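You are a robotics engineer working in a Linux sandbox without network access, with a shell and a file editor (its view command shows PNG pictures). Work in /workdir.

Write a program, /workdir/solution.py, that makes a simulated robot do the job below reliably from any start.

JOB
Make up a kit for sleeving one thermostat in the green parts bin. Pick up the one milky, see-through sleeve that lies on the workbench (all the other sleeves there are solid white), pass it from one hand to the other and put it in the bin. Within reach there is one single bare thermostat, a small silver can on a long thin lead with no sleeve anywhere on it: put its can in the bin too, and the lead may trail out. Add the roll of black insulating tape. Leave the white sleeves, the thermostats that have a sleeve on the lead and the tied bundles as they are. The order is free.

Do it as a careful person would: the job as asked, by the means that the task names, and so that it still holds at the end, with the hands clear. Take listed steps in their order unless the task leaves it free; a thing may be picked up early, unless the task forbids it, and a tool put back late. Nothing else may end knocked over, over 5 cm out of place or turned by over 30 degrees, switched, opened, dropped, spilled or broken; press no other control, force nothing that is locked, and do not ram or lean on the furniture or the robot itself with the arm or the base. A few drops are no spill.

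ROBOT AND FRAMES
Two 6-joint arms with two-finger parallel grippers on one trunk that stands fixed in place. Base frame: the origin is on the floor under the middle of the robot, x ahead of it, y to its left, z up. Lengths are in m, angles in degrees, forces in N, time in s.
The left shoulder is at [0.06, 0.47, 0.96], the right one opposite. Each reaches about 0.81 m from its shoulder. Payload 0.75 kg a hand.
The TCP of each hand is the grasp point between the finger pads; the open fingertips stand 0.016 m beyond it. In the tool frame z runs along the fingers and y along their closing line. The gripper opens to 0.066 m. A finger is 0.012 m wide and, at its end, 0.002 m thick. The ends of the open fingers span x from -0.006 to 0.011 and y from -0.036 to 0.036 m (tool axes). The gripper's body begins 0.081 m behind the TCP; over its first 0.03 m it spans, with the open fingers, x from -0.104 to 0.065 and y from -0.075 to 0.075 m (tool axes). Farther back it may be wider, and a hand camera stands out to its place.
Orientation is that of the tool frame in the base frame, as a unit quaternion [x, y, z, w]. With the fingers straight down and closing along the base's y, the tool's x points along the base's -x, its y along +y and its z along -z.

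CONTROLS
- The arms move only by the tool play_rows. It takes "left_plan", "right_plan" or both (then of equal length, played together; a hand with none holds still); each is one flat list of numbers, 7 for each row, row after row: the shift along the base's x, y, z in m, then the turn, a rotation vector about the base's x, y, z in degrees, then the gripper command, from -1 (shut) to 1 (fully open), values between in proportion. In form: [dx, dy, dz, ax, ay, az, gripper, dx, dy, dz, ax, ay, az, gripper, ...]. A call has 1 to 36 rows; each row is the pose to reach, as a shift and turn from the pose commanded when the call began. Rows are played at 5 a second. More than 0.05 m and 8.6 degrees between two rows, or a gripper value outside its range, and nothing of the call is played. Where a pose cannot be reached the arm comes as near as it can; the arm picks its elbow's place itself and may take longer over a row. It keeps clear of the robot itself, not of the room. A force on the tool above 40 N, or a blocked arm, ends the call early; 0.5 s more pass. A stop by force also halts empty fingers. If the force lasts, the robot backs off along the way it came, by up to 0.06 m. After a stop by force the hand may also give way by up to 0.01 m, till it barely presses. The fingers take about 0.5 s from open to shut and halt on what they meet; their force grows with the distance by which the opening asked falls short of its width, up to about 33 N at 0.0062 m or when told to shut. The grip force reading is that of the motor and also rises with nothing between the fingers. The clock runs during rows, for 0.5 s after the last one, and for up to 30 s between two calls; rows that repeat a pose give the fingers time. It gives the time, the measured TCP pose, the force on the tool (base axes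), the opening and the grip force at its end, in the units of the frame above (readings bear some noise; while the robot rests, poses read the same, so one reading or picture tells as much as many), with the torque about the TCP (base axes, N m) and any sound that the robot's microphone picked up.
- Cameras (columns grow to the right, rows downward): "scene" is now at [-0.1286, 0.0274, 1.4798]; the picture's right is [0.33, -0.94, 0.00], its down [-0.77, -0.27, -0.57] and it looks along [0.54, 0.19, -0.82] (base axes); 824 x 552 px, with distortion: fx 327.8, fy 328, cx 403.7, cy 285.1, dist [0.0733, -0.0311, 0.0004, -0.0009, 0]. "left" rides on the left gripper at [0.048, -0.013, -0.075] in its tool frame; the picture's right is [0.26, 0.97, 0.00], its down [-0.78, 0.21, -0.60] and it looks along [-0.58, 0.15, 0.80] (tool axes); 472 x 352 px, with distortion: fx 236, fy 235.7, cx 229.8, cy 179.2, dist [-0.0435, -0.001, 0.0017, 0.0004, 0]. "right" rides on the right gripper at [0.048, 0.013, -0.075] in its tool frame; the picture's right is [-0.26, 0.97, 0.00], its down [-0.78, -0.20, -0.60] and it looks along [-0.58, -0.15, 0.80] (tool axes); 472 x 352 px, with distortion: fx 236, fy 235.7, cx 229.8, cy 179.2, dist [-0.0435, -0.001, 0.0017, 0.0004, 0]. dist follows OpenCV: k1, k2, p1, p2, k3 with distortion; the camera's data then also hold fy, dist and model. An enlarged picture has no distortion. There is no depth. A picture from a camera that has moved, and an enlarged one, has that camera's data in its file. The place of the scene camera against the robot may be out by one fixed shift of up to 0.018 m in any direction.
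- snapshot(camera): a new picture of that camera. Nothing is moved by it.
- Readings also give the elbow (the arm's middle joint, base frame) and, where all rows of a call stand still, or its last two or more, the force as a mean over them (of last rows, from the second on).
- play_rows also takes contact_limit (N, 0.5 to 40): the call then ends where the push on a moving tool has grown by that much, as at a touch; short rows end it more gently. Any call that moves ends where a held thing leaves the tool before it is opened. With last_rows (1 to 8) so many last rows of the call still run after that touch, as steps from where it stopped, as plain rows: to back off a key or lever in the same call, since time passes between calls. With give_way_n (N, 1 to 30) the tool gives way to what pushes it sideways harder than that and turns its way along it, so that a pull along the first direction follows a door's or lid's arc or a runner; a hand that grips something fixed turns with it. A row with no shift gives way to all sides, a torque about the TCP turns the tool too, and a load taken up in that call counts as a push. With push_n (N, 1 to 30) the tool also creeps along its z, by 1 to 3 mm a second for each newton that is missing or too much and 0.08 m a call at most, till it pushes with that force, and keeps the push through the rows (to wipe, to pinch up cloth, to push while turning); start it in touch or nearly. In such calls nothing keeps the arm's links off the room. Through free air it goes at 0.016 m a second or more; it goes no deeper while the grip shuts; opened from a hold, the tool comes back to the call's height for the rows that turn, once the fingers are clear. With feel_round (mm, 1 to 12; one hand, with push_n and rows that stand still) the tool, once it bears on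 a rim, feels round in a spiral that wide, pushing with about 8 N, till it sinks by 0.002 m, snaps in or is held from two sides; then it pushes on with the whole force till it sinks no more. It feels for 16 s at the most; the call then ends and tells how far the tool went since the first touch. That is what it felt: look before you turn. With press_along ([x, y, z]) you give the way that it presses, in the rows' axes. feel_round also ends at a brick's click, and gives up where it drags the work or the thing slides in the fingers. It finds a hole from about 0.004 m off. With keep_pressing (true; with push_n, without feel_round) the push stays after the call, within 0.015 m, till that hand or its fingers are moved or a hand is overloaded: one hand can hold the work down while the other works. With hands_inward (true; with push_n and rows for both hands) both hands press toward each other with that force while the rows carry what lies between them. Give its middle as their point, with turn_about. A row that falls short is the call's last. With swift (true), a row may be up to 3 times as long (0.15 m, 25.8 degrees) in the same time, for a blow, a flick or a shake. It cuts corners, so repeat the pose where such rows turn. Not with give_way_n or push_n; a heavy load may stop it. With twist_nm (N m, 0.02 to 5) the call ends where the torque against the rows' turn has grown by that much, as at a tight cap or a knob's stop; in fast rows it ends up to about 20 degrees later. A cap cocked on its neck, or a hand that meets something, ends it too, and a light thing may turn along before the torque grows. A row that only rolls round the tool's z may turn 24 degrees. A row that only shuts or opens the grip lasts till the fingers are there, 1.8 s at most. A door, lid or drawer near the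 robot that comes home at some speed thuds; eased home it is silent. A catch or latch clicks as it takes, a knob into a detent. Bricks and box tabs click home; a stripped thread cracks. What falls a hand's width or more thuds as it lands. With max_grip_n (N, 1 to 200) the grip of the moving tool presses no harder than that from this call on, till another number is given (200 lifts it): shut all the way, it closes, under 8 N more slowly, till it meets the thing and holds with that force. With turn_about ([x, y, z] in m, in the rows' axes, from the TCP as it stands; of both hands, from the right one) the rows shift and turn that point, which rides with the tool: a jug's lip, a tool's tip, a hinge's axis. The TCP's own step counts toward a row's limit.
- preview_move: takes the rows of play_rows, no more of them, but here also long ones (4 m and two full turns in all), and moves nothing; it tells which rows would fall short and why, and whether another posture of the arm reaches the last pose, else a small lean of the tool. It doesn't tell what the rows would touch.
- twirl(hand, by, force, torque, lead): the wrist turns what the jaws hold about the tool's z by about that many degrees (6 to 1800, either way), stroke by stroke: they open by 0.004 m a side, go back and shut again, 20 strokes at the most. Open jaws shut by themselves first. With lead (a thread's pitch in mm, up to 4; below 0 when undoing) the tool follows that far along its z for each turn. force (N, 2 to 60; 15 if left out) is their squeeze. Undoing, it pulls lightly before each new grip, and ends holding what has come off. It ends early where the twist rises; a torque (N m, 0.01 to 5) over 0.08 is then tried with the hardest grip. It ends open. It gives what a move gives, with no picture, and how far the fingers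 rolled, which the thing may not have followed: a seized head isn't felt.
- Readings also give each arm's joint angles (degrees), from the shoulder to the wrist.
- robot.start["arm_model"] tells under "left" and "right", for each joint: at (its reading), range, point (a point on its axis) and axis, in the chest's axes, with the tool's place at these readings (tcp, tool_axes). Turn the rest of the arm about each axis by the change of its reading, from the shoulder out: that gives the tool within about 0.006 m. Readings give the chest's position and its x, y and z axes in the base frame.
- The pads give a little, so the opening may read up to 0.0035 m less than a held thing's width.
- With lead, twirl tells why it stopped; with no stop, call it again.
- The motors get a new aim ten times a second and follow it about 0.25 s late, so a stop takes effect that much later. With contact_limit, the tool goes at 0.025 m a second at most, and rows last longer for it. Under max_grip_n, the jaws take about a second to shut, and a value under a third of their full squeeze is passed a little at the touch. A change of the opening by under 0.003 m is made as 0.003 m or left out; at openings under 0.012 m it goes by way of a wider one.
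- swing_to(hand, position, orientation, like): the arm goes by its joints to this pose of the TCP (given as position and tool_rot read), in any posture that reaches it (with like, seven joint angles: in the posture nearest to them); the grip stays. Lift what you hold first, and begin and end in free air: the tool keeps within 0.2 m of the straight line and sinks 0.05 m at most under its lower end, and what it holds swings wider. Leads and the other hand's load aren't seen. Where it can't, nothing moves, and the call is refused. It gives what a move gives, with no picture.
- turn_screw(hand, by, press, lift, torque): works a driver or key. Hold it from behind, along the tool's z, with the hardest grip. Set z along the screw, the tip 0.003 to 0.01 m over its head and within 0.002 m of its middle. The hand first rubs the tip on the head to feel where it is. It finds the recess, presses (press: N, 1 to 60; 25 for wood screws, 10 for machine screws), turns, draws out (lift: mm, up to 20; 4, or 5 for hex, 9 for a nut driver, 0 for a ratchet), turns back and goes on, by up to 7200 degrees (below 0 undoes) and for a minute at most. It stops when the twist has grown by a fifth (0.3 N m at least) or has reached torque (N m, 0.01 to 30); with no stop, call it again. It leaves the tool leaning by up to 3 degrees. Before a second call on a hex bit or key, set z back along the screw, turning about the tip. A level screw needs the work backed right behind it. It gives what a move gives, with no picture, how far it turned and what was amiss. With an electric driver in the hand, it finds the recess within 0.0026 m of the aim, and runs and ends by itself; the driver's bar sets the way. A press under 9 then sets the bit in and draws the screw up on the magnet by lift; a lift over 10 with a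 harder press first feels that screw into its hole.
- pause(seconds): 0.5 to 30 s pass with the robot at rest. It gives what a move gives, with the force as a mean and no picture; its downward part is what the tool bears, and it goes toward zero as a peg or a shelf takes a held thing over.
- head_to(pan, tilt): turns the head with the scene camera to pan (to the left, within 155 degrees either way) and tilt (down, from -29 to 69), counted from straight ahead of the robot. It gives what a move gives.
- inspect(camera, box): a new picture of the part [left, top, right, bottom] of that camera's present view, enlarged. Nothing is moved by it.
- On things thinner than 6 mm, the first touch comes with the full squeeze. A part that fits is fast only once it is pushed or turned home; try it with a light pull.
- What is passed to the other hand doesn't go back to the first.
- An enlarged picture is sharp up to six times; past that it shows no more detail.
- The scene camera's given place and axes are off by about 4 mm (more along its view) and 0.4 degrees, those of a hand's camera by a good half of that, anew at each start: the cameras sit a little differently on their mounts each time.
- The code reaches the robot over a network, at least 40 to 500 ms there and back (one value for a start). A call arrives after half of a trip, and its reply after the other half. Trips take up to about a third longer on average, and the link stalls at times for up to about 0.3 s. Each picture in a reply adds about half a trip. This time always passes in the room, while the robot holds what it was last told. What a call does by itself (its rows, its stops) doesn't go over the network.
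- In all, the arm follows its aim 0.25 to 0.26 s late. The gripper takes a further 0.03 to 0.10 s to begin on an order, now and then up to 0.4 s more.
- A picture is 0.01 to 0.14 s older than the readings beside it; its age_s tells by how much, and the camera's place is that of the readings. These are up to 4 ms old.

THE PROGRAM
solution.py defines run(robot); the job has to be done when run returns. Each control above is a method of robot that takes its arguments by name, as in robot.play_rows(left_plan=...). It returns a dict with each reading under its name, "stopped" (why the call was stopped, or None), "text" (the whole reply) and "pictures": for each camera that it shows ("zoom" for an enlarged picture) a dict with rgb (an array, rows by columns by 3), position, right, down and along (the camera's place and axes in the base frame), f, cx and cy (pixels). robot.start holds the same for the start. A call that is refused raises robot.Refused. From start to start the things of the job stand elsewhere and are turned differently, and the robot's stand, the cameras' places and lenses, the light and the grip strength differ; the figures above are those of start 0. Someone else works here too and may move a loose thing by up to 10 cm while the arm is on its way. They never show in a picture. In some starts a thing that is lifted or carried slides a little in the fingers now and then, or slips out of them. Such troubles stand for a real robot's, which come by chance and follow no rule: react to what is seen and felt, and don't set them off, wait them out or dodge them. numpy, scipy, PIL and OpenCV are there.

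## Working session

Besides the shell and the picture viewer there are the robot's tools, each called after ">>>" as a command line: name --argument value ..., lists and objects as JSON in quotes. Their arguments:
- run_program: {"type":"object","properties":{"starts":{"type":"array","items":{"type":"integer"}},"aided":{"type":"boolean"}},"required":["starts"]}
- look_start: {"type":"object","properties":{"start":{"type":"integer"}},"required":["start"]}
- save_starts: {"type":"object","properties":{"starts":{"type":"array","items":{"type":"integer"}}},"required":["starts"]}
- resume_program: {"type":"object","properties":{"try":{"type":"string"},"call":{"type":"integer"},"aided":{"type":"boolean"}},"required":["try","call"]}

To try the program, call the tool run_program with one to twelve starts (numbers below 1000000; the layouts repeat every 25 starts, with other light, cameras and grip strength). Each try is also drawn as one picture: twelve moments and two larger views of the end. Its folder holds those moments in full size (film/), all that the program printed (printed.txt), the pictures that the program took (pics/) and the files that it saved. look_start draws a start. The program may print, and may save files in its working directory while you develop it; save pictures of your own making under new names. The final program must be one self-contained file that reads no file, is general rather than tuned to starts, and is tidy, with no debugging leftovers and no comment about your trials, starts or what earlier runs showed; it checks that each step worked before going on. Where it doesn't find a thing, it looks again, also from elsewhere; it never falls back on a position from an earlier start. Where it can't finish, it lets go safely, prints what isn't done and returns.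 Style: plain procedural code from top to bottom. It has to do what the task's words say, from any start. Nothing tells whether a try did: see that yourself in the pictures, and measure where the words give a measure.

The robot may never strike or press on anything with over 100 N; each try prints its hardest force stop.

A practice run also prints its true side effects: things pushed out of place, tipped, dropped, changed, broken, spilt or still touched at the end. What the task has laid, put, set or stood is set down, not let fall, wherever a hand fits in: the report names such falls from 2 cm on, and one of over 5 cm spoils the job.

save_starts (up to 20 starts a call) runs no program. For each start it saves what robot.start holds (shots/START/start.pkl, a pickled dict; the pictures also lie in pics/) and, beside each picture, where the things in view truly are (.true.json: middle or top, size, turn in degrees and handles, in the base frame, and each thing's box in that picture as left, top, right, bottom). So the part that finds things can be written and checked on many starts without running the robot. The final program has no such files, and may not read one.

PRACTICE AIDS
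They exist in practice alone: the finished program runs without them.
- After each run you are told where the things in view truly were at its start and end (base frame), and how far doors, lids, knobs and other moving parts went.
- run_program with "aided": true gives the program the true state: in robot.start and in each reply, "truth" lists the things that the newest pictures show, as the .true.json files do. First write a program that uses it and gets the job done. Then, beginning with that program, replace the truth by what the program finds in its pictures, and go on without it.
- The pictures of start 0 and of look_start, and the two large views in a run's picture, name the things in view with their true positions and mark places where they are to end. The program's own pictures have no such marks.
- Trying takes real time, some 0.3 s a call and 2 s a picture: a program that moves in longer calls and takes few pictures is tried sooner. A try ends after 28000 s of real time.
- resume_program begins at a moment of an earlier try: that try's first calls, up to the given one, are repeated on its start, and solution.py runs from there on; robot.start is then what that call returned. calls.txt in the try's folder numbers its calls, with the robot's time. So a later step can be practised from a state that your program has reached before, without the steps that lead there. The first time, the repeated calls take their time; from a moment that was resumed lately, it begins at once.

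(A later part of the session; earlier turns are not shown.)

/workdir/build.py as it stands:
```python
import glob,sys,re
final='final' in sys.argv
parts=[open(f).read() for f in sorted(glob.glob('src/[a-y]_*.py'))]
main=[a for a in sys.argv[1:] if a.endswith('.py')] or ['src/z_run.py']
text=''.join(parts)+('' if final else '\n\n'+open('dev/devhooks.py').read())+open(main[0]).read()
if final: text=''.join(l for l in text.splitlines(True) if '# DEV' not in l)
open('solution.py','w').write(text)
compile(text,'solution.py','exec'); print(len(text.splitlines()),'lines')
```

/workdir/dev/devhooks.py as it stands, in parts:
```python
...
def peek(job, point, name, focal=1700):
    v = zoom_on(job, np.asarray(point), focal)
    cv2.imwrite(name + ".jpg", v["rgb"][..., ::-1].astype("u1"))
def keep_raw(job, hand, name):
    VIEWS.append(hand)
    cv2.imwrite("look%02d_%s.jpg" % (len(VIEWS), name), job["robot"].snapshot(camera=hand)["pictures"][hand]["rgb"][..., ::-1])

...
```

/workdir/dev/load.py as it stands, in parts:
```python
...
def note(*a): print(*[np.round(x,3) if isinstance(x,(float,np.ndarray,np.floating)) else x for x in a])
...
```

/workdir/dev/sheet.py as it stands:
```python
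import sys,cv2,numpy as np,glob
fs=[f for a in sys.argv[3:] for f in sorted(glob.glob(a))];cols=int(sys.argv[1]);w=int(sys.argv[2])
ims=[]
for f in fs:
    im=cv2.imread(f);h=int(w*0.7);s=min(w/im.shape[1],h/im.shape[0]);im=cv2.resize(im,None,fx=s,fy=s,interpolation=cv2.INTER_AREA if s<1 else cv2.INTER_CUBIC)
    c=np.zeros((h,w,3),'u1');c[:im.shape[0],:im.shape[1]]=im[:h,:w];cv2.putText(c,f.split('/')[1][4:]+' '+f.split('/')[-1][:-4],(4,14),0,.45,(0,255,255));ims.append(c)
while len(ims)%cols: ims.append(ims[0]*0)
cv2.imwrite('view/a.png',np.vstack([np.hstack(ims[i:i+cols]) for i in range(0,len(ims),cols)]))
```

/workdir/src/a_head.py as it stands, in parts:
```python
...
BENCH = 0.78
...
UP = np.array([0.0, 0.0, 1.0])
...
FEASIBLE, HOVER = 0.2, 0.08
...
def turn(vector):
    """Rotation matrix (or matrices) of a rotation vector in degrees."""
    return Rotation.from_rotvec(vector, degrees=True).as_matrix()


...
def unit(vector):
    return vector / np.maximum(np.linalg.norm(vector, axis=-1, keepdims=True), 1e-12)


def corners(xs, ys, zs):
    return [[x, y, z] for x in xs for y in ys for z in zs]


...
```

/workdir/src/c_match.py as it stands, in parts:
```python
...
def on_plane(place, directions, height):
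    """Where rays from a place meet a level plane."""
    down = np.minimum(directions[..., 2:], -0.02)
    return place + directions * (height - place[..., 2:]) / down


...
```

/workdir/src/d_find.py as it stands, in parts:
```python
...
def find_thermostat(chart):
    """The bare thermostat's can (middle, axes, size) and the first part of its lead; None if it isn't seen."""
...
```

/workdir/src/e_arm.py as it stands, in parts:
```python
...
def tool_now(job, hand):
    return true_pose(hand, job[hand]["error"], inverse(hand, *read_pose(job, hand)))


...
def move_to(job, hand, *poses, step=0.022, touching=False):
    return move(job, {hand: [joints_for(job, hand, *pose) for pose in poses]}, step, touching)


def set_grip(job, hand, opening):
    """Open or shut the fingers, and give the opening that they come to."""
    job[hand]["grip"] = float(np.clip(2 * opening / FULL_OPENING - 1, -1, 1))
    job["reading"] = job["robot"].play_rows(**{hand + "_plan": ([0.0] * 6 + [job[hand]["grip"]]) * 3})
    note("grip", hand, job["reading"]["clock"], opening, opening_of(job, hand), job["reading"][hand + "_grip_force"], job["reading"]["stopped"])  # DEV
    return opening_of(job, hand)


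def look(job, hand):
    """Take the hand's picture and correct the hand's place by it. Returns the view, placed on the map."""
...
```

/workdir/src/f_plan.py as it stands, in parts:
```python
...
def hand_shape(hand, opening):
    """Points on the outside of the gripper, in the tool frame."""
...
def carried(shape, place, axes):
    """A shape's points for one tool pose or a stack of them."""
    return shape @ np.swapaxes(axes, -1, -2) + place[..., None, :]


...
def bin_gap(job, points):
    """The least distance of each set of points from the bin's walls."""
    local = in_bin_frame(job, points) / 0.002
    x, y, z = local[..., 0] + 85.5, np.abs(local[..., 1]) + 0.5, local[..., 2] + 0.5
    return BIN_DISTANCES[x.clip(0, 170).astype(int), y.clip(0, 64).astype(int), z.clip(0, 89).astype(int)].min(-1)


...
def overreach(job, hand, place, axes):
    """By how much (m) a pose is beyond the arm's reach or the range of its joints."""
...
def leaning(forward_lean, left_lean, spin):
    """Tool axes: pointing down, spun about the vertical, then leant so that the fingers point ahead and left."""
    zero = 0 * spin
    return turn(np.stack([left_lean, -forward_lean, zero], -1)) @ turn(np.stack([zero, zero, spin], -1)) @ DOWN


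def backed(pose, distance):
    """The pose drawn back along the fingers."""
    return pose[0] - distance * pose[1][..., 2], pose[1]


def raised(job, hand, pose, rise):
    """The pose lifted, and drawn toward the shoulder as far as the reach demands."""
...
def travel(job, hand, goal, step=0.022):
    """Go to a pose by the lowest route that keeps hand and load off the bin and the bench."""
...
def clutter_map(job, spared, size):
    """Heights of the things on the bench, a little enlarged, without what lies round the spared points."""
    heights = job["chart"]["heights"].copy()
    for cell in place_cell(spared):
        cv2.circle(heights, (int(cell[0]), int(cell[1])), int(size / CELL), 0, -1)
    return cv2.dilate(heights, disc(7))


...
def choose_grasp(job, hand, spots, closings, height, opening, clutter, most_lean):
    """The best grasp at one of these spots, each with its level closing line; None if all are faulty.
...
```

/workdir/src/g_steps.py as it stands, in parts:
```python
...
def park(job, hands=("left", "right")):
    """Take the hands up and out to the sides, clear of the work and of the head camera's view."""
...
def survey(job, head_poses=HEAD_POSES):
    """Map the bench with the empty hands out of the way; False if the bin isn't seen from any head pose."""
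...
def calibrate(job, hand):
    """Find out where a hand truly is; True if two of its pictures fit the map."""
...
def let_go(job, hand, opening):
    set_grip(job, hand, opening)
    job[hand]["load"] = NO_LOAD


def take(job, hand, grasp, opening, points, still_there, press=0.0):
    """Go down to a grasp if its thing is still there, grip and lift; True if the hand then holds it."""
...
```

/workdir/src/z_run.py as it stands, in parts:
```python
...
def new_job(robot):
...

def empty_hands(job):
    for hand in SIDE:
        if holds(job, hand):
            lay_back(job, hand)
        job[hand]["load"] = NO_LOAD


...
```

```bash
cd /workdir && sed -n '/===== tape/,/===== milky/p' runs/015_start6/notes.txt | cut -c1-150; sed -n '/===== milky sleeve 0/,/===== milky sleeve 1/p' runs/015_start2/notes.txt | cut -c1-150
```

```text
===== tape 0 53.5
grasp left [6 0 0] 0.0002747 0 0
placing left 0.04645 [-69.2  20.9  80.2  49.6  -6.7 -93.5] low 22 mean 52
grasp left [16  0  0] 0.00126 0 0
placing left 0.05394 [-81.5  -3.3  71.1  41.1 -16.3 -12.7] low 27 mean 55
grasp right [ 17 -20  12] 0.02254 0 0.003
placing right 0.01122 [-15.9  24.3  33.   17.9  15.6  65.8] low 0 mean 11
grasp right [ 17  20 -12] 0.03306 0 0.007
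placing right 0.01819 [-70.1 -15.6  45.8   3.   -2.  -93.9] low 0 mean 21
grip right 65 0.035 0.0349 0.1 None
travel right 0.16 0.018
move right 76 [-0.1 -1.6 -6.8] [-0.663 -0.01  -0.147] 0.0349 False
look right True [-0.8 -0.4 -1.6] [ 0.379  0.618 -0.075] [1.4 0.6 1.5] 179/246 118/118
   -> look07 [0.42  0.048 0.872]
tape seen [ 0.5 -1.3  0. ]
travel right 0 0.01435
move right 78.6 [0.1 0.3 4.5] [ 0.18  -0.411 -0.245] 0.0349 False
look right True [ 0.2 -1.5 -0.3] [ 0.144  0.148 -0.067] [1.3 0.7 1.8] 143/156 40/40
   -> look08 [0.431 0.061 0.848]
tape seen [ 0.5 -3.   0. ]
move right 82 [0.1 0.7 2.1] [ 0.18  -0.419  0.133] 0.0349 True
grip right 84 0 0.0137 25.1 None
move right 86.4 [-1.1  1.3 -4.4] [-0.03  -0.153  0.527] 0.0137 False
placing right 0.01076 [-12.3  29.3  36.4  17.3  17.6  66.7] low 0 mean 12
travel right 0.18 0.018
travel right 0.18 0.018
move right 95.3 [-0.4  1.3 -2.7] [ 0.06   0.111 -0.08 ] 0.0133 False
chart -> 10 [ 0.586 -0.073  0.78 ] -0.1696 -0.005572
placing right 0.01074 [-12.1  30.4  36.   18.9  18.2  66.4] low 0 mean 12
travel right 0.18 0.018
move right 109.4 [-1.3 -1.5 -7.1] [-0.769  0.699  0.293] 0.0133 False
look right True [-2.  2.  4.] [-0.396  0.405 -0.031] [1.7 1.9 1.2] 60/118 142/142
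   -> look11 [ 0.557 -0.054  0.954]
move right 114.7 [2.1 0.4 5.2] [ 0.276 -0.6   -0.059] 0.0133 False
grip right 116.8 0.0253 0.0256 0 None
move right 120.2 [-0.4 -0.2 -4.9] [-0.244  0.181 -0.208] 0.0256 False
move right 126.2 [-0.9 -0.1  2.3] [ 0.688 -0.344 -0.229] 0.0256 False
chart -> 13 [ 0.585 -0.077  0.78 ] 0.08919 -0.005572
grip right 132.6 0.066 0.0655 0.2 None
peep 3.442e-05 [-40.    0.  283.9   5.4  15.9 -93.8]
travel right 0 0.018
move right 139.2 [0.7 1.5 2.3] [ 0.46  -0.343  0.043] 0.0655 False
look right True [ 3.7 -0.1 -1.9] [-0.221 -0.699  0.265] [1.7 1.2 0.7] 25/160 268/268
   -> look14 [ 0.541 -0.1    0.978]
area 3492 True
===== milky sleeve 0 139.2
===== milky sleeve 0 113.3
sleeve? [0.524 0.187 0.782] 1 [-0.    -0.126] [0. 0.]
grasp left [ 0 -4  0] 0.001831 0 0
move right 119.8 [ 0.5 -0.3 -0.4] [-0.344 -0.115 -0.458] 0.0659 False
grip left 121 0.02 0.0204 0.2 None
travel left 0 0.018
move left 126.8 [-0.7 -1.7  1.2] [ 0.088 -0.169  0.25 ] 0.0204 False
look left True [ 1.6 -1.7 -2.1] [-0.233 -0.015 -0.65 ] [1.5 1.4 1.1] 459/475 25/25
   -> look15 [0.519 0.225 0.875]
sleeve evidence 16 0.6754 0 [0. 0.]
travel left 0 0.01795
move left 128.8 [-0.488  0.2    0.782] [ 0.36   0.149 -0.16 ] 0.0204 False
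look left True [ 0.6  1.3 -0.2] [-0.177  0.281 -0.212] [1.1 1.  1.4] 238/238 33/33
   -> look16 [0.519 0.227 0.837]
sleeve evidence 18 0.8707 0 [0. 0.]
move left 131.6 [1.1 1.8 0.9] [ 0.077 -0.221 -0.355] 0.02 True
grip left 133.1 0 0.0037 20 None
move left 135.3 [ 0.8  1.3 -2.1] [ 0.108  0.191 -0.354] 0.0037 False
pass -1 0.008176 [  -1.3    0.1   20.4  -29.8  -37.7 -141.1]
pass 1 0.02779 [ -0.2  -3.   69.4  16.3 -66.6 -38.9]
travel left 0.08 0.018
move left 145.5 [0.5 2.5 0.3] [-0.175 -0.208  0.433] 0.0037 False
look left True [ 3.8 -2.4  4. ] [-0.691  0.118  0.681] [1.5 2.2 1.4] 29/78 240/240
   -> look18 [0.46  0.157 0.855]
grip right 147.2 0.04 0.04 0 None
travel right 0 0.018
move right 158.6 [ 1.2 -0.8 -0.6] [ 0.316 -0.497 -0.243] 0.04 False
look right True [0.8 1.2 1.5] [0.3 0.4 1.1] [0.5 2.6 1.3] 133/170 48/48
   -> look19 [0.412 0.084 0.924]
move right 161.8 [-1.1 -0.5 -0.4] [-0.213 -0.007  0.006] 0.04 False
grip right 163.3 0 0.0007 19.4 None
grip right 164.7 0.04 0.04 0.1 None
move right 167.1 [-1.6 -0.3  1.2] [-0.168  0.02  -0.115] 0.04 False
grip right 168.6 0 0 18.2 None
grip right 170 0.04 0.04 0.1 None
move right 172.4 [ 2.2  0.2 -2.5] [0.281 0.344 0.034] 0.04 False
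move right 182 [-1.1  0.4  1.5] [-0.344  0.115  0.344] 0.04 False
travel left 0 0.018
move left 187.3 [-1.4 -0.5 -2. ] [-0.132 -0.025 -0.017] 0.0037 False
move left 189.9 [ 0.5 -0.6  1.9] [ 0.255 -0.175 -0.157] 0.0037 True
grip left 191.7 0.0157 0.0155 0.1 None
move left 193.9 [ 0.1 -1.3  0.5] [ 0.171  0.168 -0.433] 0.0155 False
move left 199.9 [-1.2  0.6  1.3] [0.115 0.458 0.115] 0.0155 False
chart -> 22 [0.577 0.027 0.78 ] -0.06039 0.002839
sleeve? [0.524 0.186 0.782] 1 [-0.005 -0.15 ] [0. 0.]
===== milky sleeve 1 199.9
```

```bash
cd /workdir && python3 dev/sheet.py 4 470 "runs/015_start1/look*_pass.jpg" runs/015_start1/look21.jpg runs/015_start1/look22_in_bin.jpg runs/015_start1/look24.jpg "runs/015_start2/look*_pass.jpg" runs/015_start2/look30_in_bin.jpg runs/015_start3/look20_pass.jpg runs/015_start3/look22_in_bin.jpg runs/015_start6/look09_at_grasp.jpg runs/015_start6/look10_chart.jpg; ls runs/015_start2 | grep in_bin; grep -n "" runs/015_start6/calls.txt | sed -n 28,40p; ls runs/015_start6/film
```

```text
look11_in_bin.jpg
look30_in_bin.jpg
look38_in_bin.jpg
28:28 76.2 s snapshot
29:29 78.6 s play_rows
30:30 78.9 s snapshot
31:31 82.0 s play_rows
32:32 82.3 s snapshot
33:33 84.0 s play_rows
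34:34 86.4 s play_rows
35:35 91.9 s play_rows
36:36 95.3 s play_rows
37:37 95.6 s inspect
38:38 96.0 s inspect
39:39 96.4 s inspect
40:40 96.8 s inspect
00_0s.png
01_17s.png
02_35s.png
03_65s.png
04_84s.png
05_100s.png
06_128s.png
07_157s.png
08_195s.png
09_235s.png
10_285s.png
11_333s.png
```

View /workdir/view/a.png

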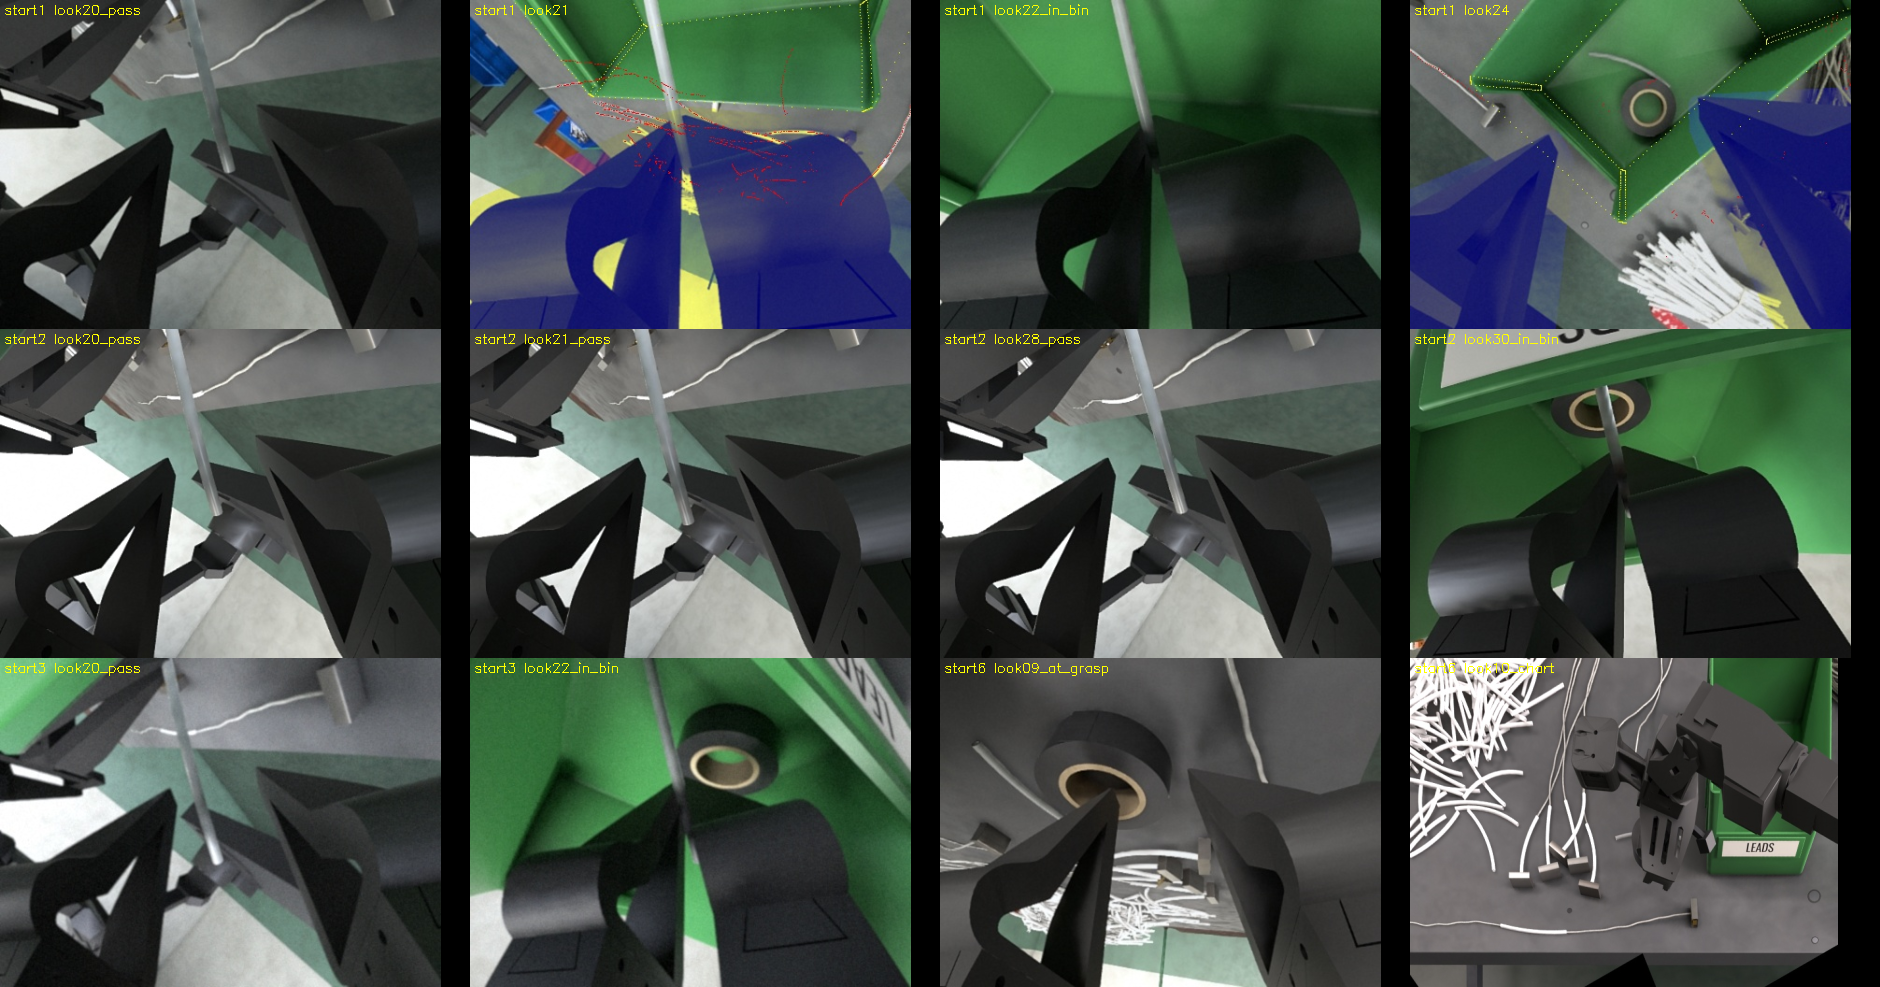

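```bash
cd /workdir && grep -n " 21[0-9]\.\| 22[0-2]\." runs/015_start3/calls.txt | head; sed -n 75,95p runs/015_start3/calls.txt | tr '\n' ';'; cat dev/x1.py | head -70; python3 - <<'EOF'
import json,glob
print(json.dumps(json.load(open(sorted(glob.glob('/workdir/shots/3/**/*scene*.true.json',recursive=True))[0])))[:700])
EOF
```

```text
84:84 215.6 s play_rows
85:85 215.6 s snapshot
75 193.3 s snapshot;76 195.1 s play_rows;77 198.3 s play_rows;78 204.1 s play_rows;79 204.1 s inspect;80 204.2 s inspect;81 204.3 s inspect;82 204.4 s inspect;83 207.9 s play_rows;84 215.6 s play_rows;85 215.6 s snapshot;86 229.4 s play_rows;87 230.6 s play_rows;88 237.4 s play_rows;89 237.4 s snapshot;90 239.3 s play_rows;91 239.4 s snapshot;92 242.1 s play_rows;93 242.1 s snapshot;94 243.5 s play_rows;95 245.7 s play_rows;

def new_job(robot):
    job = {"robot": robot, "reading": robot.start, "overview": None, "chart": None}
    for hand in SIDE:
        job[hand] = {"grip": 1.0, "error": np.zeros(12), "doubt": np.diag(FIRST_DOUBT ** 2), "load": np.zeros((0, 3))}
        take_bearings(job, hand)
    return job

def run(robot):
    job = new_job(robot)
    survey(job)
    for hand in ("left",):
        view = calibrate(job, hand)
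    hand = take_tape(job)
    pose = plan_placing(job, hand)
    travel(job, hand, raised(job, hand, pose, 0.14)); move_to(job, hand, raised(job, hand, pose, 0.035))
    note("tape let go", carried(job[hand]["load"], *tool_now(job, hand))[:, 2].mean() - BENCH, carried(job[hand]["load"], *tool_now(job, hand))[:, 2].min() - BENCH)
    set_grip(job, hand, 0.026); job[hand]["load"] = np.zeros((0, 3)); move_to(job, hand, raised(job, hand, pose, 0.14))
    hand = "left"
    lead = find_thermostat(job["chart"])
    clutter = clutter_map(job, lead[15:90:3], 0.004)
    shape = hand_shape(hand, LEAD_OPENING)
    k = 48
    def plan(line):
        t = unit((line[k + 6] - line[k - 6]) * [1, 1, 0])
        best = None
        for flip in (1, -1):
            for lean in np.arange(-50, 51, 2.0):
                pose = grasp_pose(line[k] * [1, 1, 0] + max(line[k][2] - 0.008, BENCH + 0.003) * UP, flip * np.cross(UP, t), lean)
                c = 10 * grasp_fault(job, hand, pose, shape, clutter) + 0.0002 * abs(lean)
                if best is None or c < best[0]: best = c, flip, lean, pose
        note("lead", *best[:3], line[k])
        return best[3]
    line = resample(lead_in_space(job['chart'], lead, view), 0.001); pose = plan(line)
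    set_grip(job, hand, LEAD_OPENING)
    for d in (0.09, 0.05):
        travel(job, hand, backed(pose, d)); look(job, hand)
    move_to(job, hand, backed(pose, 0.02), pose, step=0.006, touching=True)
    look(job, hand)
    peek(job, lead[k], "lead_grasp")
    set_grip(job, hand, 0)
    for i, rise in enumerate((0.03, 0.08, 0.14, 0.2)):
        up = raised(job, hand, pose, rise)
        move_to(job, hand, up, step=0.012)
        note('truth', [t['centre'] for t in robot.snapshot(camera='left').get('truth', []) if t['name'] == 'thermostat'], tool_now(job, hand)[0] - job['chart']['bin'][0] + [.58, -.02, .78])
        peek(job, up[0] - 0.05 * UP, "lead_up%d" % i, 1300)
    look(job, hand)
    job[hand]["load"] = in_tool_frame(up[0] + np.array(corners([-.03, .03], [-.03, .03], [-.02, -.01])), up)
    pose = plan_placing(job, hand)
    travel(job, hand, raised(job, hand, pose, 0.14)); look(job, hand); move_to(job, hand, raised(job, hand, pose, 0.07), pose, step=0.012)
    note('truth', [t['centre'] for t in robot.snapshot(camera='left').get('truth', []) if t['name'] == 'thermostat'], tool_now(job, hand)[0] - job['chart']['bin'][0] + [.58, -.02, .78])
    set_grip(job, hand, 0.014); move_to(job, hand, raised(job, hand, pose, 0.07), raised(job, hand, pose, 0.14))
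    park(job)
    peek(job, job["chart"]["bin"][0] + [0.05, .1, 0], "end", 1000)
{"time_s": 0.0, "things": [{"name": "milky sleeve", "centre": [0.574, 0.14, 0.782], "size": [0.099, 0.011, 0.005], "yaw": -90.0, "tilt": 0, "foot_top_z": [0.78, 0.785], "box": [265, 239, 308, 249]}, {"name": "green parts bin", "centre": [0.63, -0.02, 0.842], "size": [0.15, 0.235, 0.125], "yaw": -90.0, "tilt": 0, "foot_top_z": [0.78, 0.905], "handles": [[0.515, -0.02, 0.845]], "box": [308, 145, 386, 255]}, {"name": "thermostat", "centre": [0.667, 0.164, 0.789], "size": [0.03, 0.009, 0.018], "yaw": -104.0, "tilt": 0, "foot_top_z": [0.78, 0.798], "box": [268, 212, 282, 220]}, {"name": "insulating tape", "centre": [0.516, 0.137, 0.789], "size": [0.062, 0.062, 0.019], "yaw": -163.0, "tilt": 0, "f
```

```bash
cd /workdir && python3 - <<'EOF'
s=open('src/z_run.py').read()
s=s[:s.index('def empty_hands')]
s+='''
def where(job, name, tag):
    t = [t for t in job["robot"].snapshot(camera="scene").get("truth", []) + job["robot"].snapshot(camera="left").get("truth", []) if t["name"] == name]
    tool = tool_now(job, "left")
    off = job["chart"]["bin"][0] - job["bin0"]
    if t: note("TRUTH", tag, "tool", tool[0] - off, "z", tool[1][:, 2], "x", tool[1][:, 0], "can-tcp", (np.array(t[0]["centre"]) + off - tool[0]) * 1000, "in tool", (np.array(t[0]["centre"]) + off - tool[0]) @ tool[1] * 1000, t[0]["foot_top_z"], job["reading"]["left_ft_force"])
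    else: note("TRUTH", tag, None)

def run(robot):
    job = new_job(robot)
    survey(job); calibrate(job, "left")
    job["bin0"] = np.array([[t["centre"] for t in robot.snapshot(camera="scene")["truth"] if t["name"] == "green parts bin"][0]][0]) * [1, 1, 0] + [0, 0, BENCH]
    middle, axes, size, lead = find_thermostat(job["chart"])
    points = middle + np.array(corners(*np.outer(size, [-0.5, 0.5]))) @ axes.T
    eye = job["chart"]["view"]["place"]
    clutter = clutter_map(job, np.vstack([on_plane(eye, points - eye, BENCH), points, lead[:50:3]]), 0.008)
    grasp = choose_grasp(job, "left", np.array([middle, middle]), np.array([axes[:, 1], -axes[:, 1]]), 0.004, size[1] + 0.02, clutter, 52)[0]
    take(job, "left", grasp, size[1] + 0.02, points, lambda v: True)
    rest = grasp[0] + [-0.15, -0.015, 0], grasp[1]
    move_to(job, "left", raised(job, "left", rest, 0.04), rest, step=0.012, touching=True)
    where(job, "thermostat", "rest")
    let_go(job, "left", size[1] + 0.015)
    move_to(job, "left", raised(job, "left", rest, 0.05))
    survey(job)
    middle, axes, size, lead = find_thermostat(job["chart"])
    note("can", middle, lead[::20])
    peek(job, lead[80], "drawn", 2500)
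    k = 100
    closing = np.cross(UP, unit(lead[k + 6] - lead[k - 6]))
    clutter = clutter_map(job, lead[:200:2], 0.004)
    grasp = choose_grasp(job, "left", lead[[k]], closing[None] * FLIP, 0.0, 0.02, clutter, 40)[0]
    set_grip(job, "left", 0.02)
    for d in (HOVER, 0.04):
        travel(job, "left", backed(grasp, d)); look(job, "left")
    move_to(job, "left", backed(grasp, 0.02), (grasp[0] - 0.004 * UP, grasp[1]), step=0.008, touching=True)
    keep_raw(job, "left", "at_lead")
    set_grip(job, "left", 0)
    keep_raw(job, "left", "shut")
    where(job, "thermostat", "gripped")
    for i, rise in enumerate((0.04, 0.08, 0.12, 0.16, 0.22)):
        up = raised(job, "left", grasp, rise)
        move_to(job, "left", up, step=0.012)
        where(job, "thermostat", "up%d" % i)
        if i in (2, 4): keep_raw(job, "left", "up"); peek(job, up[0] - 0.05 * UP, "lead_up%d" % i, 1300)
    for lean in (20, 40):
        p = raised(job, "left", (up[0], turn([0, -lean, 0]) @ turn([0, 0, 0]) @ up[1]), 0.0)
        move_to(job, "left", p, step=0.012); where(job, "thermostat", "lean%d" % lean); keep_raw(job, "left", "lean")
    b = job["chart"]["bin"][0]
    ax = turn([-15, -15, 0]) @ up[1]
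    for z in (0.26, 0.18, 0.13, 0.11):
        p = raised(job, "left", (b + [-0.03, 0.01, 0.1], ax), z - 0.1)
        note("gap", bin_gap(job, carried(hand_shape("left", 0.01), *p)), overreach(job, "left", *p))
        if bin_gap(job, carried(hand_shape("left", 0.01), *p)) < 0.006: break
        move_to(job, "left", p, step=0.012); where(job, "thermostat", "bin%.2f" % z); keep_raw(job, "left", "bin")
    peek(job, b + [0, 0, 0.1], "lead_in", 1100)
    set_grip(job, "left", 0.02)
    where(job, "thermostat", "released"); keep_raw(job, "left", "released")
    move_to(job, "left", raised(job, "left", p, 0.06), raised(job, "left", p, 0.14), step=0.012)
    park(job)
    peek(job, b + [0.05, .1, 0], "lead_zend", 1000)
FLIP = -1
'''
open('dev/x3.py','w').write(s)
EOF
python3 build.py dev/x3.py; grep -n "resume" -r runs/*/printed.txt | head -2
```

```text
1468 lines
```

>>> resume_program --try "015_start3" --call 85 --aided true

```text
start 3: the program ran to its end; ended at 329 s after 90 calls; force stops 0; side effects: none; picture: runs/016_start3/film.png
truly, at the start (base frame, m): milky sleeve middle [0.574, 0.14, 0.782], turned -90.0 degrees; green parts bin middle [0.63, -0.02, 0.842], turned -90.0 degrees; thermostat middle [0.667, 0.164, 0.789], turned -104.0 degrees; insulating tape middle [0.516, 0.137, 0.789], turned -163.0 degrees; lead wire middle [0.44, 0.303, 0.782]; half-fitted sleeve middle [0.432, 0.313, 0.782], turned 84.0 degrees; sleeved thermostat middle [0.488, 0.227, 0.789], turned -102.0 degrees; sleeved thermostat middle [0.513, 0.286, 0.789], turned -76.0 degrees; sleeved thermostat middle [0.522, 0.243, 0.789], turned -82.0 degrees; sleeved thermostat middle [0.501, 0.329, 0.789], turned -90.0 degrees; half-sleeved thermostat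 middle [0.452, 0.071, 0.789], turned 4.0 degrees; sleeved thermostat middle [0.539, 0.272, 0.789], turned -130.0 degrees; fitted sleeve middle [0.541, 0.225, 0.785], turned 5.0 degrees; fitted sleeve middle [0.554, 0.322, 0.785], turned -13.0 degrees; fitted sleeve middle [0.567, 0.29, 0.785], turned 0.0 degrees; fitted sleeve middle [0.576, 0.253, 0.785], turned 12.0 degrees
truly, at the end (base frame, m): milky sleeve middle [0.584, -0.029, 0.801], turned 62.0 degrees; green parts bin middle [0.63, -0.02, 0.842], turned -90.0 degrees; thermostat middle [0.516, 0.145, 0.789], turned -101.0 degrees; insulating tape middle [0.592, 0.006, 0.793], turned 137.0 degrees; wide sleeve bundle middle [0.478, -0.328, 0.809], turned -90.0 degrees; half-fitted sleeve middle [0.432, 0.313, 0.782], turned 84.0 degrees; lead wire middle [0.44, 0.303, 0.782]; sleeved thermostat middle [0.501, 0.329, 0.789], turned -90.0 degrees; sleeved thermostat middle [0.513, 0.286, 0.789], turned -76.0 degrees
```

```bash
cd /workdir && grep -v "^move\|^travel\|^   ->" runs/016_start3/notes.txt | cut -c1-260; python3 dev/sheet.py 4 470 runs/016_start3/drawn.jpg "runs/016_start3/look*lead.jpg" "runs/016_start3/look*shut.jpg" "runs/016_start3/look*up.jpg" "runs/016_start3/lead_*.jpg" "runs/016_start3/look*chart.jpg"
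```

```text
chart -> 01 [ 0.636 -0.04   0.78 ] -0.1552 0.003667
grip left 226.2 0.066 0.0659 0.1 None
look left True [ -0.5 -15.   -2.2] [-2.5  0.5  2.1] [3.6 5.7 5. ] 431/538 30/30
grip left 233.6 0.066 0.0659 0 None
look left True [3.5 0.3 2.1] [-0.35   0.175  0.208] [3.  1.8 1.7] 721/759 266/266
[0.694 0.143 0.78 ] ahead 1.00 around 0.04 281 thin 0.88 share 0.69 score 146
grasp left [  0 -28   0] 0.005924 0 0
grip left 239.8 0.05 0.0499 0 None
look left True [1.2 0.6 0.2] [0.165 0.228 0.225] [2.1 1.3 0.6] 642/798 89/89
look left True [ 0.318 -0.68   0.599] [0.228 0.11  0.055] [2.1 1.3 0.4] 460/488 68/68
grip left 249.5 0 0.0288 33.4 None
TRUTH rest tool [0.51  0.149 0.804] z [ 0.457 -0.121 -0.881] x [-0.851  0.23  -0.472] can-tcp [  6.3  -3.6 -12.2] in tool [-0.5 -1.8 14.1] [0.783, 0.801] [3.1, -2.5, 4.9]
grip left 258.2 0.045 0.0448 0.1 None
chart -> 07 [ 0.636 -0.04   0.78 ] -0.1555 0.003667
[0.541 0.125 0.78 ] ahead 1.00 around 0.03 434 thin 0.97 share 0.69 score 164
can [0.52  0.127 0.789] [[0.541 0.125 0.78 ]
 [0.561 0.122 0.78 ]
 [0.581 0.12  0.78 ]
 [0.598 0.11  0.78 ]
 [0.615 0.101 0.78 ]
 [0.634 0.093 0.78 ]
 [0.653 0.089 0.78 ]
 [0.673 0.087 0.78 ]
 [0.693 0.089 0.78 ]
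 [0.713 0.092 0.78 ]
 [0.732 0.096 0.78 ]
 [0.752 0.1   0.78 ]
 [0.772 0.105 0.78 ]
 [0.791 0.106 0.78 ]
 [0.81  0.104 0.78 ]
 [0.827 0.093 0.78 ]
 [0.846 0.087 0.78 ]
 [0.866 0.082 0.78 ]
 [0.885 0.079 0.78 ]
 [0.905 0.075 0.78 ]
 [0.925 0.073 0.78 ]
 [0.944 0.069 0.78 ]]
grasp left [ 0 36 -6] 0.03036 0 0.007
grip left 270 0.02 0.0198 0.1 None
look left True [-1.8 -1.9 -1.7] [ 0.072  0.403 -0.117] [2.1 1.6 0.8] 191/216 135/135
look left True [ 0.029 -0.563 -0.68 ] [ 0.283  0.061 -0.115] [2.4 1.3 1.5] 80/159 141/141
grip left 287.3 0 0 26.1 None
TRUTH gripped tool [0.616 0.118 0.794] z [ 0.53  -0.267 -0.805] x [ 0.786 -0.202  0.584] can-tcp [-98.7  27.4  -4.7] in tool [-85.9   5.2 -55.8] [0.78, 0.798] [-18.2, 13.5, 5.3]
TRUTH up0 tool [0.616 0.118 0.834] z [ 0.531 -0.267 -0.804] x [ 0.786 -0.2    0.585] can-tcp [-100.2   26.6  -44.8] in tool [-110.3    2.1  -24.3] [0.78, 0.798] [1.7, -2.1, -8.9]
TRUTH up1 tool [0.615 0.12  0.875] z [ 0.527 -0.267 -0.807] x [ 0.788 -0.203  0.582] can-tcp [-98.7  25.2 -86.3] in tool [-133.1   -1.1   10.9] [0.78, 0.798] [-2.5, 0.1, -8.4]
TRUTH up2 tool [0.615 0.121 0.916] z [ 0.533 -0.262 -0.804] x [ 0.787 -0.195  0.585] can-tcp [ -99.    23.9 -127.1] in tool [-157.    -4.9   43.2] [0.78, 0.798] [-1.9, 0.7, -9.4]
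TRUTH up3 tool [0.614 0.12  0.957] z [ 0.532 -0.265 -0.804] x [ 0.786 -0.198  0.585] can-tcp [ -98.1   25.  -167.7] in tool [-180.2  -10.1   76. ] [0.78, 0.798] [-1.3, 1.6, -8.9]
TRUTH up4 tool [0.6 0.1 1. ] z [ 0.526 -0.27  -0.806] x [ 0.788 -0.202  0.582] can-tcp [ -99.1   26.9 -229.8] in tool [-217.2  -18.   125.9] [0.78, 0.798] [-26.7, 18.3, -9.1]
TRUTH lean20 tool [0.6 0.1 1. ] z [ 0.773 -0.268 -0.575] x [ 0.54  -0.199  0.818] can-tcp [ -97.8   27.7 -225. ] in tool [-242.4    8.5   46.4] [0.78, 0.798] [20.9, -16.2, 0.5]
TRUTH lean40 tool [0.6 0.1 1. ] z [ 0.92  -0.276 -0.279] x [ 0.228 -0.202  0.953] can-tcp [ -98.5   26.8 -227. ] in tool [-244.    34.2  -34.8] [0.78, 0.798] [14.0, -10.7, -5.2]
gap 0.053 0
TRUTH bin0.26 tool [ 0.6 -0.   1. ] z [ 0.711 -0.444 -0.545] x [ 0.603 -0.012  0.798] can-tcp [ -80.1  150.8 -253. ] in tool [-251.9 -171.8   13.8] [0.78, 0.798] [-23.5, 25.2, -7.9]
gap 0.03944 0
TRUTH bin0.18 tool [ 0.6   -0.01   0.962] z [ 0.71  -0.445 -0.545] x [ 0.603 -0.015  0.798] can-tcp [ -84.   155.4 -172.7] in tool [-190.8 -153.   -34.6] [0.78, 0.798] [4.4, -4.7, 6.1]
gap 0.0045 0
grip left 316.7 0.02 0.0198 0 None
TRUTH released tool [ 0.599 -0.011  0.96 ] z [ 0.707 -0.446 -0.549] x [ 0.606 -0.02   0.796] can-tcp [ -83.2  156.1 -171.4] in tool [-189.9 -153.1  -34.4] [0.78, 0.798] [-1.0, 0.1, 4.8]
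```

View /workdir/view/a.png

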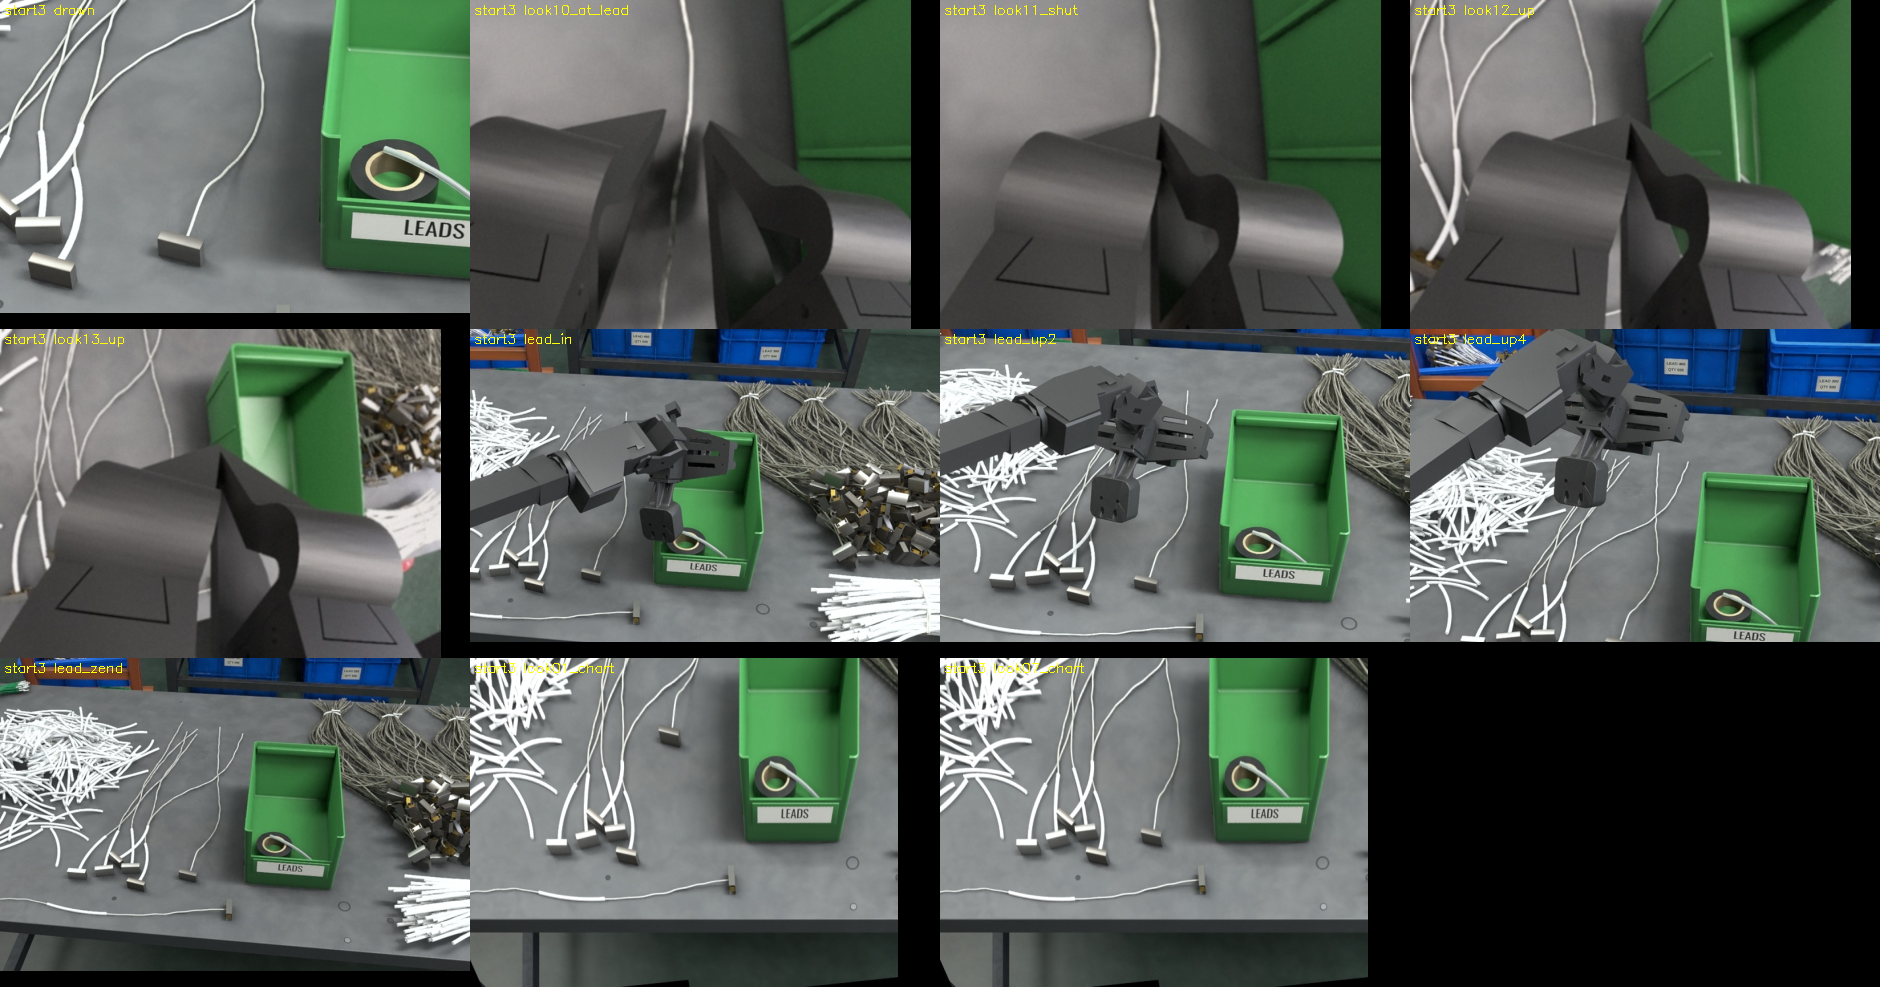

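```bash
cd /workdir && python3 - <<'EOF'
s=open('dev/x3.py').read()
s=s.replace("rest = grasp[0] + [-0.15, -0.015, 0], grasp[1]","rest = grasp[0] + [-0.165, -0.005, 0], grasp[1]")
i=s.index("    k = 100"); j=s.index("    set_grip(job, \"left\", 0.02)\n    for d")
s=s[:i]+'''    eye = job["chart"]["view"]["place"]
    line = on_plane(eye, lead - eye, BENCH + 0.012)
    k = np.argmax(np.linalg.norm(line - middle, axis=1) > 0.065)
    closing = np.cross(UP, unit(lead[k + 8] - lead[k - 8]))
    clutter = clutter_map(job, lead[:200:2], 0.004)
    grasp = choose_grasp(job, "left", line[[k]], closing[None], 0.002, 0.024, clutter, 40)[0]
    note("k", k, line[k], closing)
'''+s[j:]
s=s.replace('set_grip(job, "left", 0.02)\n    for d','set_grip(job, "left", 0.024)\n    for d').replace("(grasp[0] - 0.004 * UP, grasp[1])","grasp")
s=s.replace("for lean in (20, 40):","for lean in (20, 40, 55):")
i=s.index("    ax = turn([-15"); j=s.index("    peek(job, b + [0, 0, 0.1]")
s=s[:i]+'''    ax = leaning(*np.array([40., -8, -4]))
    for z in (0.24, 0.18, 0.14, 0.11, 0.09, 0.075):
        q = raised(job, "left", (b + [-0.07, 0.0, 0.075], ax), z - 0.075)
        note("gap", bin_gap(job, carried(hand_shape("left", 0.01), *q)), overreach(job, "left", *q))
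        if bin_gap(job, carried(hand_shape("left", 0.01), *q)) < 0.006: break
        p = q
        move_to(job, "left", p, step=0.012); where(job, "thermostat", "bin%.2f" % z)
        if z in (0.24, 0.11): keep_raw(job, "left", "bin")
'''+s[j:]
s=s.replace('note("TRUTH", tag, "tool", tool[0] - off,','note("TRUTH", tag, "tool", (tool[0] - off) * 1000,').replace(', "x", tool[1][:, 0]','')
open('dev/x3.py','w').write(s)
EOF
python3 build.py dev/x3.py
```

```text
1473 lines
```

>>> resume_program --try "015_start3" --call 85 --aided true

```text
start 3: the program ran to its end; ended at 333 s after 104 calls; force stops 0; side effects: none; picture: runs/017_start3/film.png
truly, at the start (base frame, m): milky sleeve middle [0.574, 0.14, 0.782], turned -90.0 degrees; green parts bin middle [0.63, -0.02, 0.842], turned -90.0 degrees; thermostat middle [0.667, 0.164, 0.789], turned -104.0 degrees; insulating tape middle [0.516, 0.137, 0.789], turned -163.0 degrees; lead wire middle [0.44, 0.303, 0.782]; half-fitted sleeve middle [0.432, 0.313, 0.782], turned 84.0 degrees; sleeved thermostat middle [0.488, 0.227, 0.789], turned -102.0 degrees; sleeved thermostat middle [0.513, 0.286, 0.789], turned -76.0 degrees; sleeved thermostat middle [0.522, 0.243, 0.789], turned -82.0 degrees; sleeved thermostat middle [0.501, 0.329, 0.789], turned -90.0 degrees; half-sleeved thermostat middle [0.452, 0.071, 0.789], turned 4.0 degrees; sleeved thermostat middle [0.539, 0.272, 0.789], turned -130.0 degrees; fitted sleeve middle [0.541, 0.225, 0.785], turned 5.0 degrees; fitted sleeve middle [0.554, 0.322, 0.785], turned -13.0 degrees; fitted sleeve middle [0.567, 0.29, 0.785], turned 0.0 degrees; fitted sleeve middle [0.576, 0.253, 0.785], turned 12.0 degrees
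truly, at the end (base frame, m): milky sleeve middle [0.584, -0.029, 0.8], turned 62.0 degrees; green parts bin middle [0.63, -0.02, 0.842], turned -90.0 degrees; insulating tape middle [0.592, 0.006, 0.793], turned 137.0 degrees; wide sleeve bundle middle [0.478, -0.328, 0.809], turned -90.0 degrees; half-fitted sleeve middle [0.432, 0.313, 0.782], turned 84.0 degrees; lead wire middle [0.44, 0.303, 0.782]; sleeved thermostat middle [0.501, 0.329, 0.789], turned -90.0 degrees; sleeved thermostat middle [0.513, 0.286, 0.789], turned -76.0 degrees
```

```bash
cd /workdir && r=runs/017_start3; grep "^TRUTH\|^grasp\|^grip\|^gap\|^k " $r/notes.txt | cut -c1-220; python3 dev/sheet.py 4 470 $r/drawn.jpg "$r/look*lead.jpg" "$r/look*shut.jpg" "$r/look*up.jpg" "$r/look*bin.jpg" "$r/look*released.jpg" "$r/lead_*.jpg"
```

```text
grip left 226.1 0.066 0.0659 0.1 None
grip left 233.4 0.066 0.0659 0.1 None
grasp left [  0 -28   0] 0.005924 0 0
grip left 239.6 0.05 0.0499 0 None
grip left 249.3 0 0.0288 33.2 None
TRUTH rest tool [495.  159.1 802.8] z [ 0.457 -0.118 -0.881] can-tcp [  5.   -3.1 -10.8] in tool [ 0.1 -1.8 12.1] [0.783, 0.801] [3.8, -2.8, 5.4]
grip left 258.4 0.045 0.0448 0 None
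grasp left [  0 -12   0] 0.002494 0 0
k 56 [0.567 0.12  0.792] [ 0.591  0.807 -0.   ]
grip left 270 0.024 0.0237 0 None
grip left 282.9 0 0 31 None
TRUTH gripped tool [561.5 140.4 801.4] z [ 0.163 -0.128 -0.978] can-tcp [-59.5  17.6 -12.4] in tool [ 59.8 -20.7   0.2] [0.78, 0.798] [-12.5, 7.6, 3.3]
TRUTH up0 tool [562.6 140.1 842.4] z [ 0.168 -0.132 -0.977] can-tcp [-39.6  22.9 -39.4] in tool [52.9 -4.6 28.8] [0.793, 0.813] [20.4, -13.6, -3.7]
TRUTH up1 tool [561.6 142.1 876.8] z [ 0.16  -0.122 -0.979] can-tcp [-37.6  20.9 -41.8] in tool [50.3 -5.  32.4] [0.826, 0.845] [-1.5, 0.9, -8.4]
TRUTH up2 tool [561.2 141.6 919.2] z [ 0.165 -0.125 -0.978] can-tcp [-36.2  19.4 -43.2] in tool [48.7 -5.6 33.9] [0.867, 0.885] [-0.9, 1.7, -8.5]
TRUTH up3 tool [555.3 142.9 958.8] z [ 0.168 -0.12  -0.978] can-tcp [-34.3  19.1 -43.8] in tool [47.2 -5.1 34.8] [0.906, 0.924] [-1.8, 1.7, -8.4]
TRUTH up4 tool [ 535.2  156.1 1019.1] z [ 0.17  -0.122 -0.978] can-tcp [-34.2  17.9 -45.1] in tool [46.8 -5.8 36.1] [0.965, 0.983] [0.2, 0.0, -8.9]
TRUTH lean20 tool [ 534.7  155.3 1019.3] z [ 0.491 -0.125 -0.862] can-tcp [-27.7  13.7 -53.3] in tool [ 51.3 -14.9  30.6] [0.957, 0.974] [20.3, -15.1, 4.2]
TRUTH lean40 tool [ 535.4  155.9 1018.9] z [ 0.753 -0.124 -0.646] can-tcp [-16.4  12.1 -59.9] in tool [ 54.5 -20.5  24.9] [0.951, 0.967] [15.6, -13.9, 0.5]
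TRUTH lean55 tool [ 534.7  155.9 1017.8] z [ 0.896 -0.129 -0.425] can-tcp [ -5.7  10.1 -62.8] in tool [ 55.6 -23.8  20.2] [0.948, 0.962] [11.8, -12.1, -3.0]
gap 0.053 0
TRUTH bin0.24 tool [ 528.9   19.9 1022. ] z [ 0.643 -0.127 -0.756] can-tcp [-20.9  -3.9 -59. ] in tool [54.1 -1.2 31.6] [0.955, 0.972] [-20.7, 25.6, -8.9]
gap 0.053 0
TRUTH bin0.18 tool [541.1   2.9 961.5] z [ 0.642 -0.128 -0.756] can-tcp [-21.1  -4.9 -58.5] in tool [53.9 -1.8 31.3] [0.894, 0.912] [-18.1, 25.1, -3.3]
gap 0.0248 0
TRUTH bin0.14 tool [547.5  -4.5 926.8] z [ 0.65  -0.14  -0.747] can-tcp [-20.5  -4.5 -58.8] in tool [54.1 -1.  31.2] [0.859, 0.877] [3.6, -6.1, 5.5]
gap 0.01293 0
TRUTH bin0.11 tool [548.5  -6.3 887.7] z [ 0.639 -0.122 -0.76 ] can-tcp [-20.5  -2.7 -58.7] in tool [53.5 -0.1 31.8] [0.821, 0.837] [-13.2, 16.7, 1.2]
gap 0.012 0
TRUTH bin0.09 tool [551.3 -11.4 872.1] z [ 0.641 -0.135 -0.756] can-tcp [-20.3  -1.6 -58.1] in tool [53.1  1.4 31.1] [0.806, 0.822] [-3.0, 3.5, 3.8]
gap 0.01368 0
TRUTH bin0.07 tool [552.1 -11.9 852.4] z [ 0.64  -0.129 -0.758] can-tcp [-20.1  -1.1 -58.4] in tool [53.1  1.6 31.6] [0.786, 0.802] [-16.4, 21.7, 1.7]
grip left 322.7 0.02 0.0198 0.1 None
TRUTH released None
```

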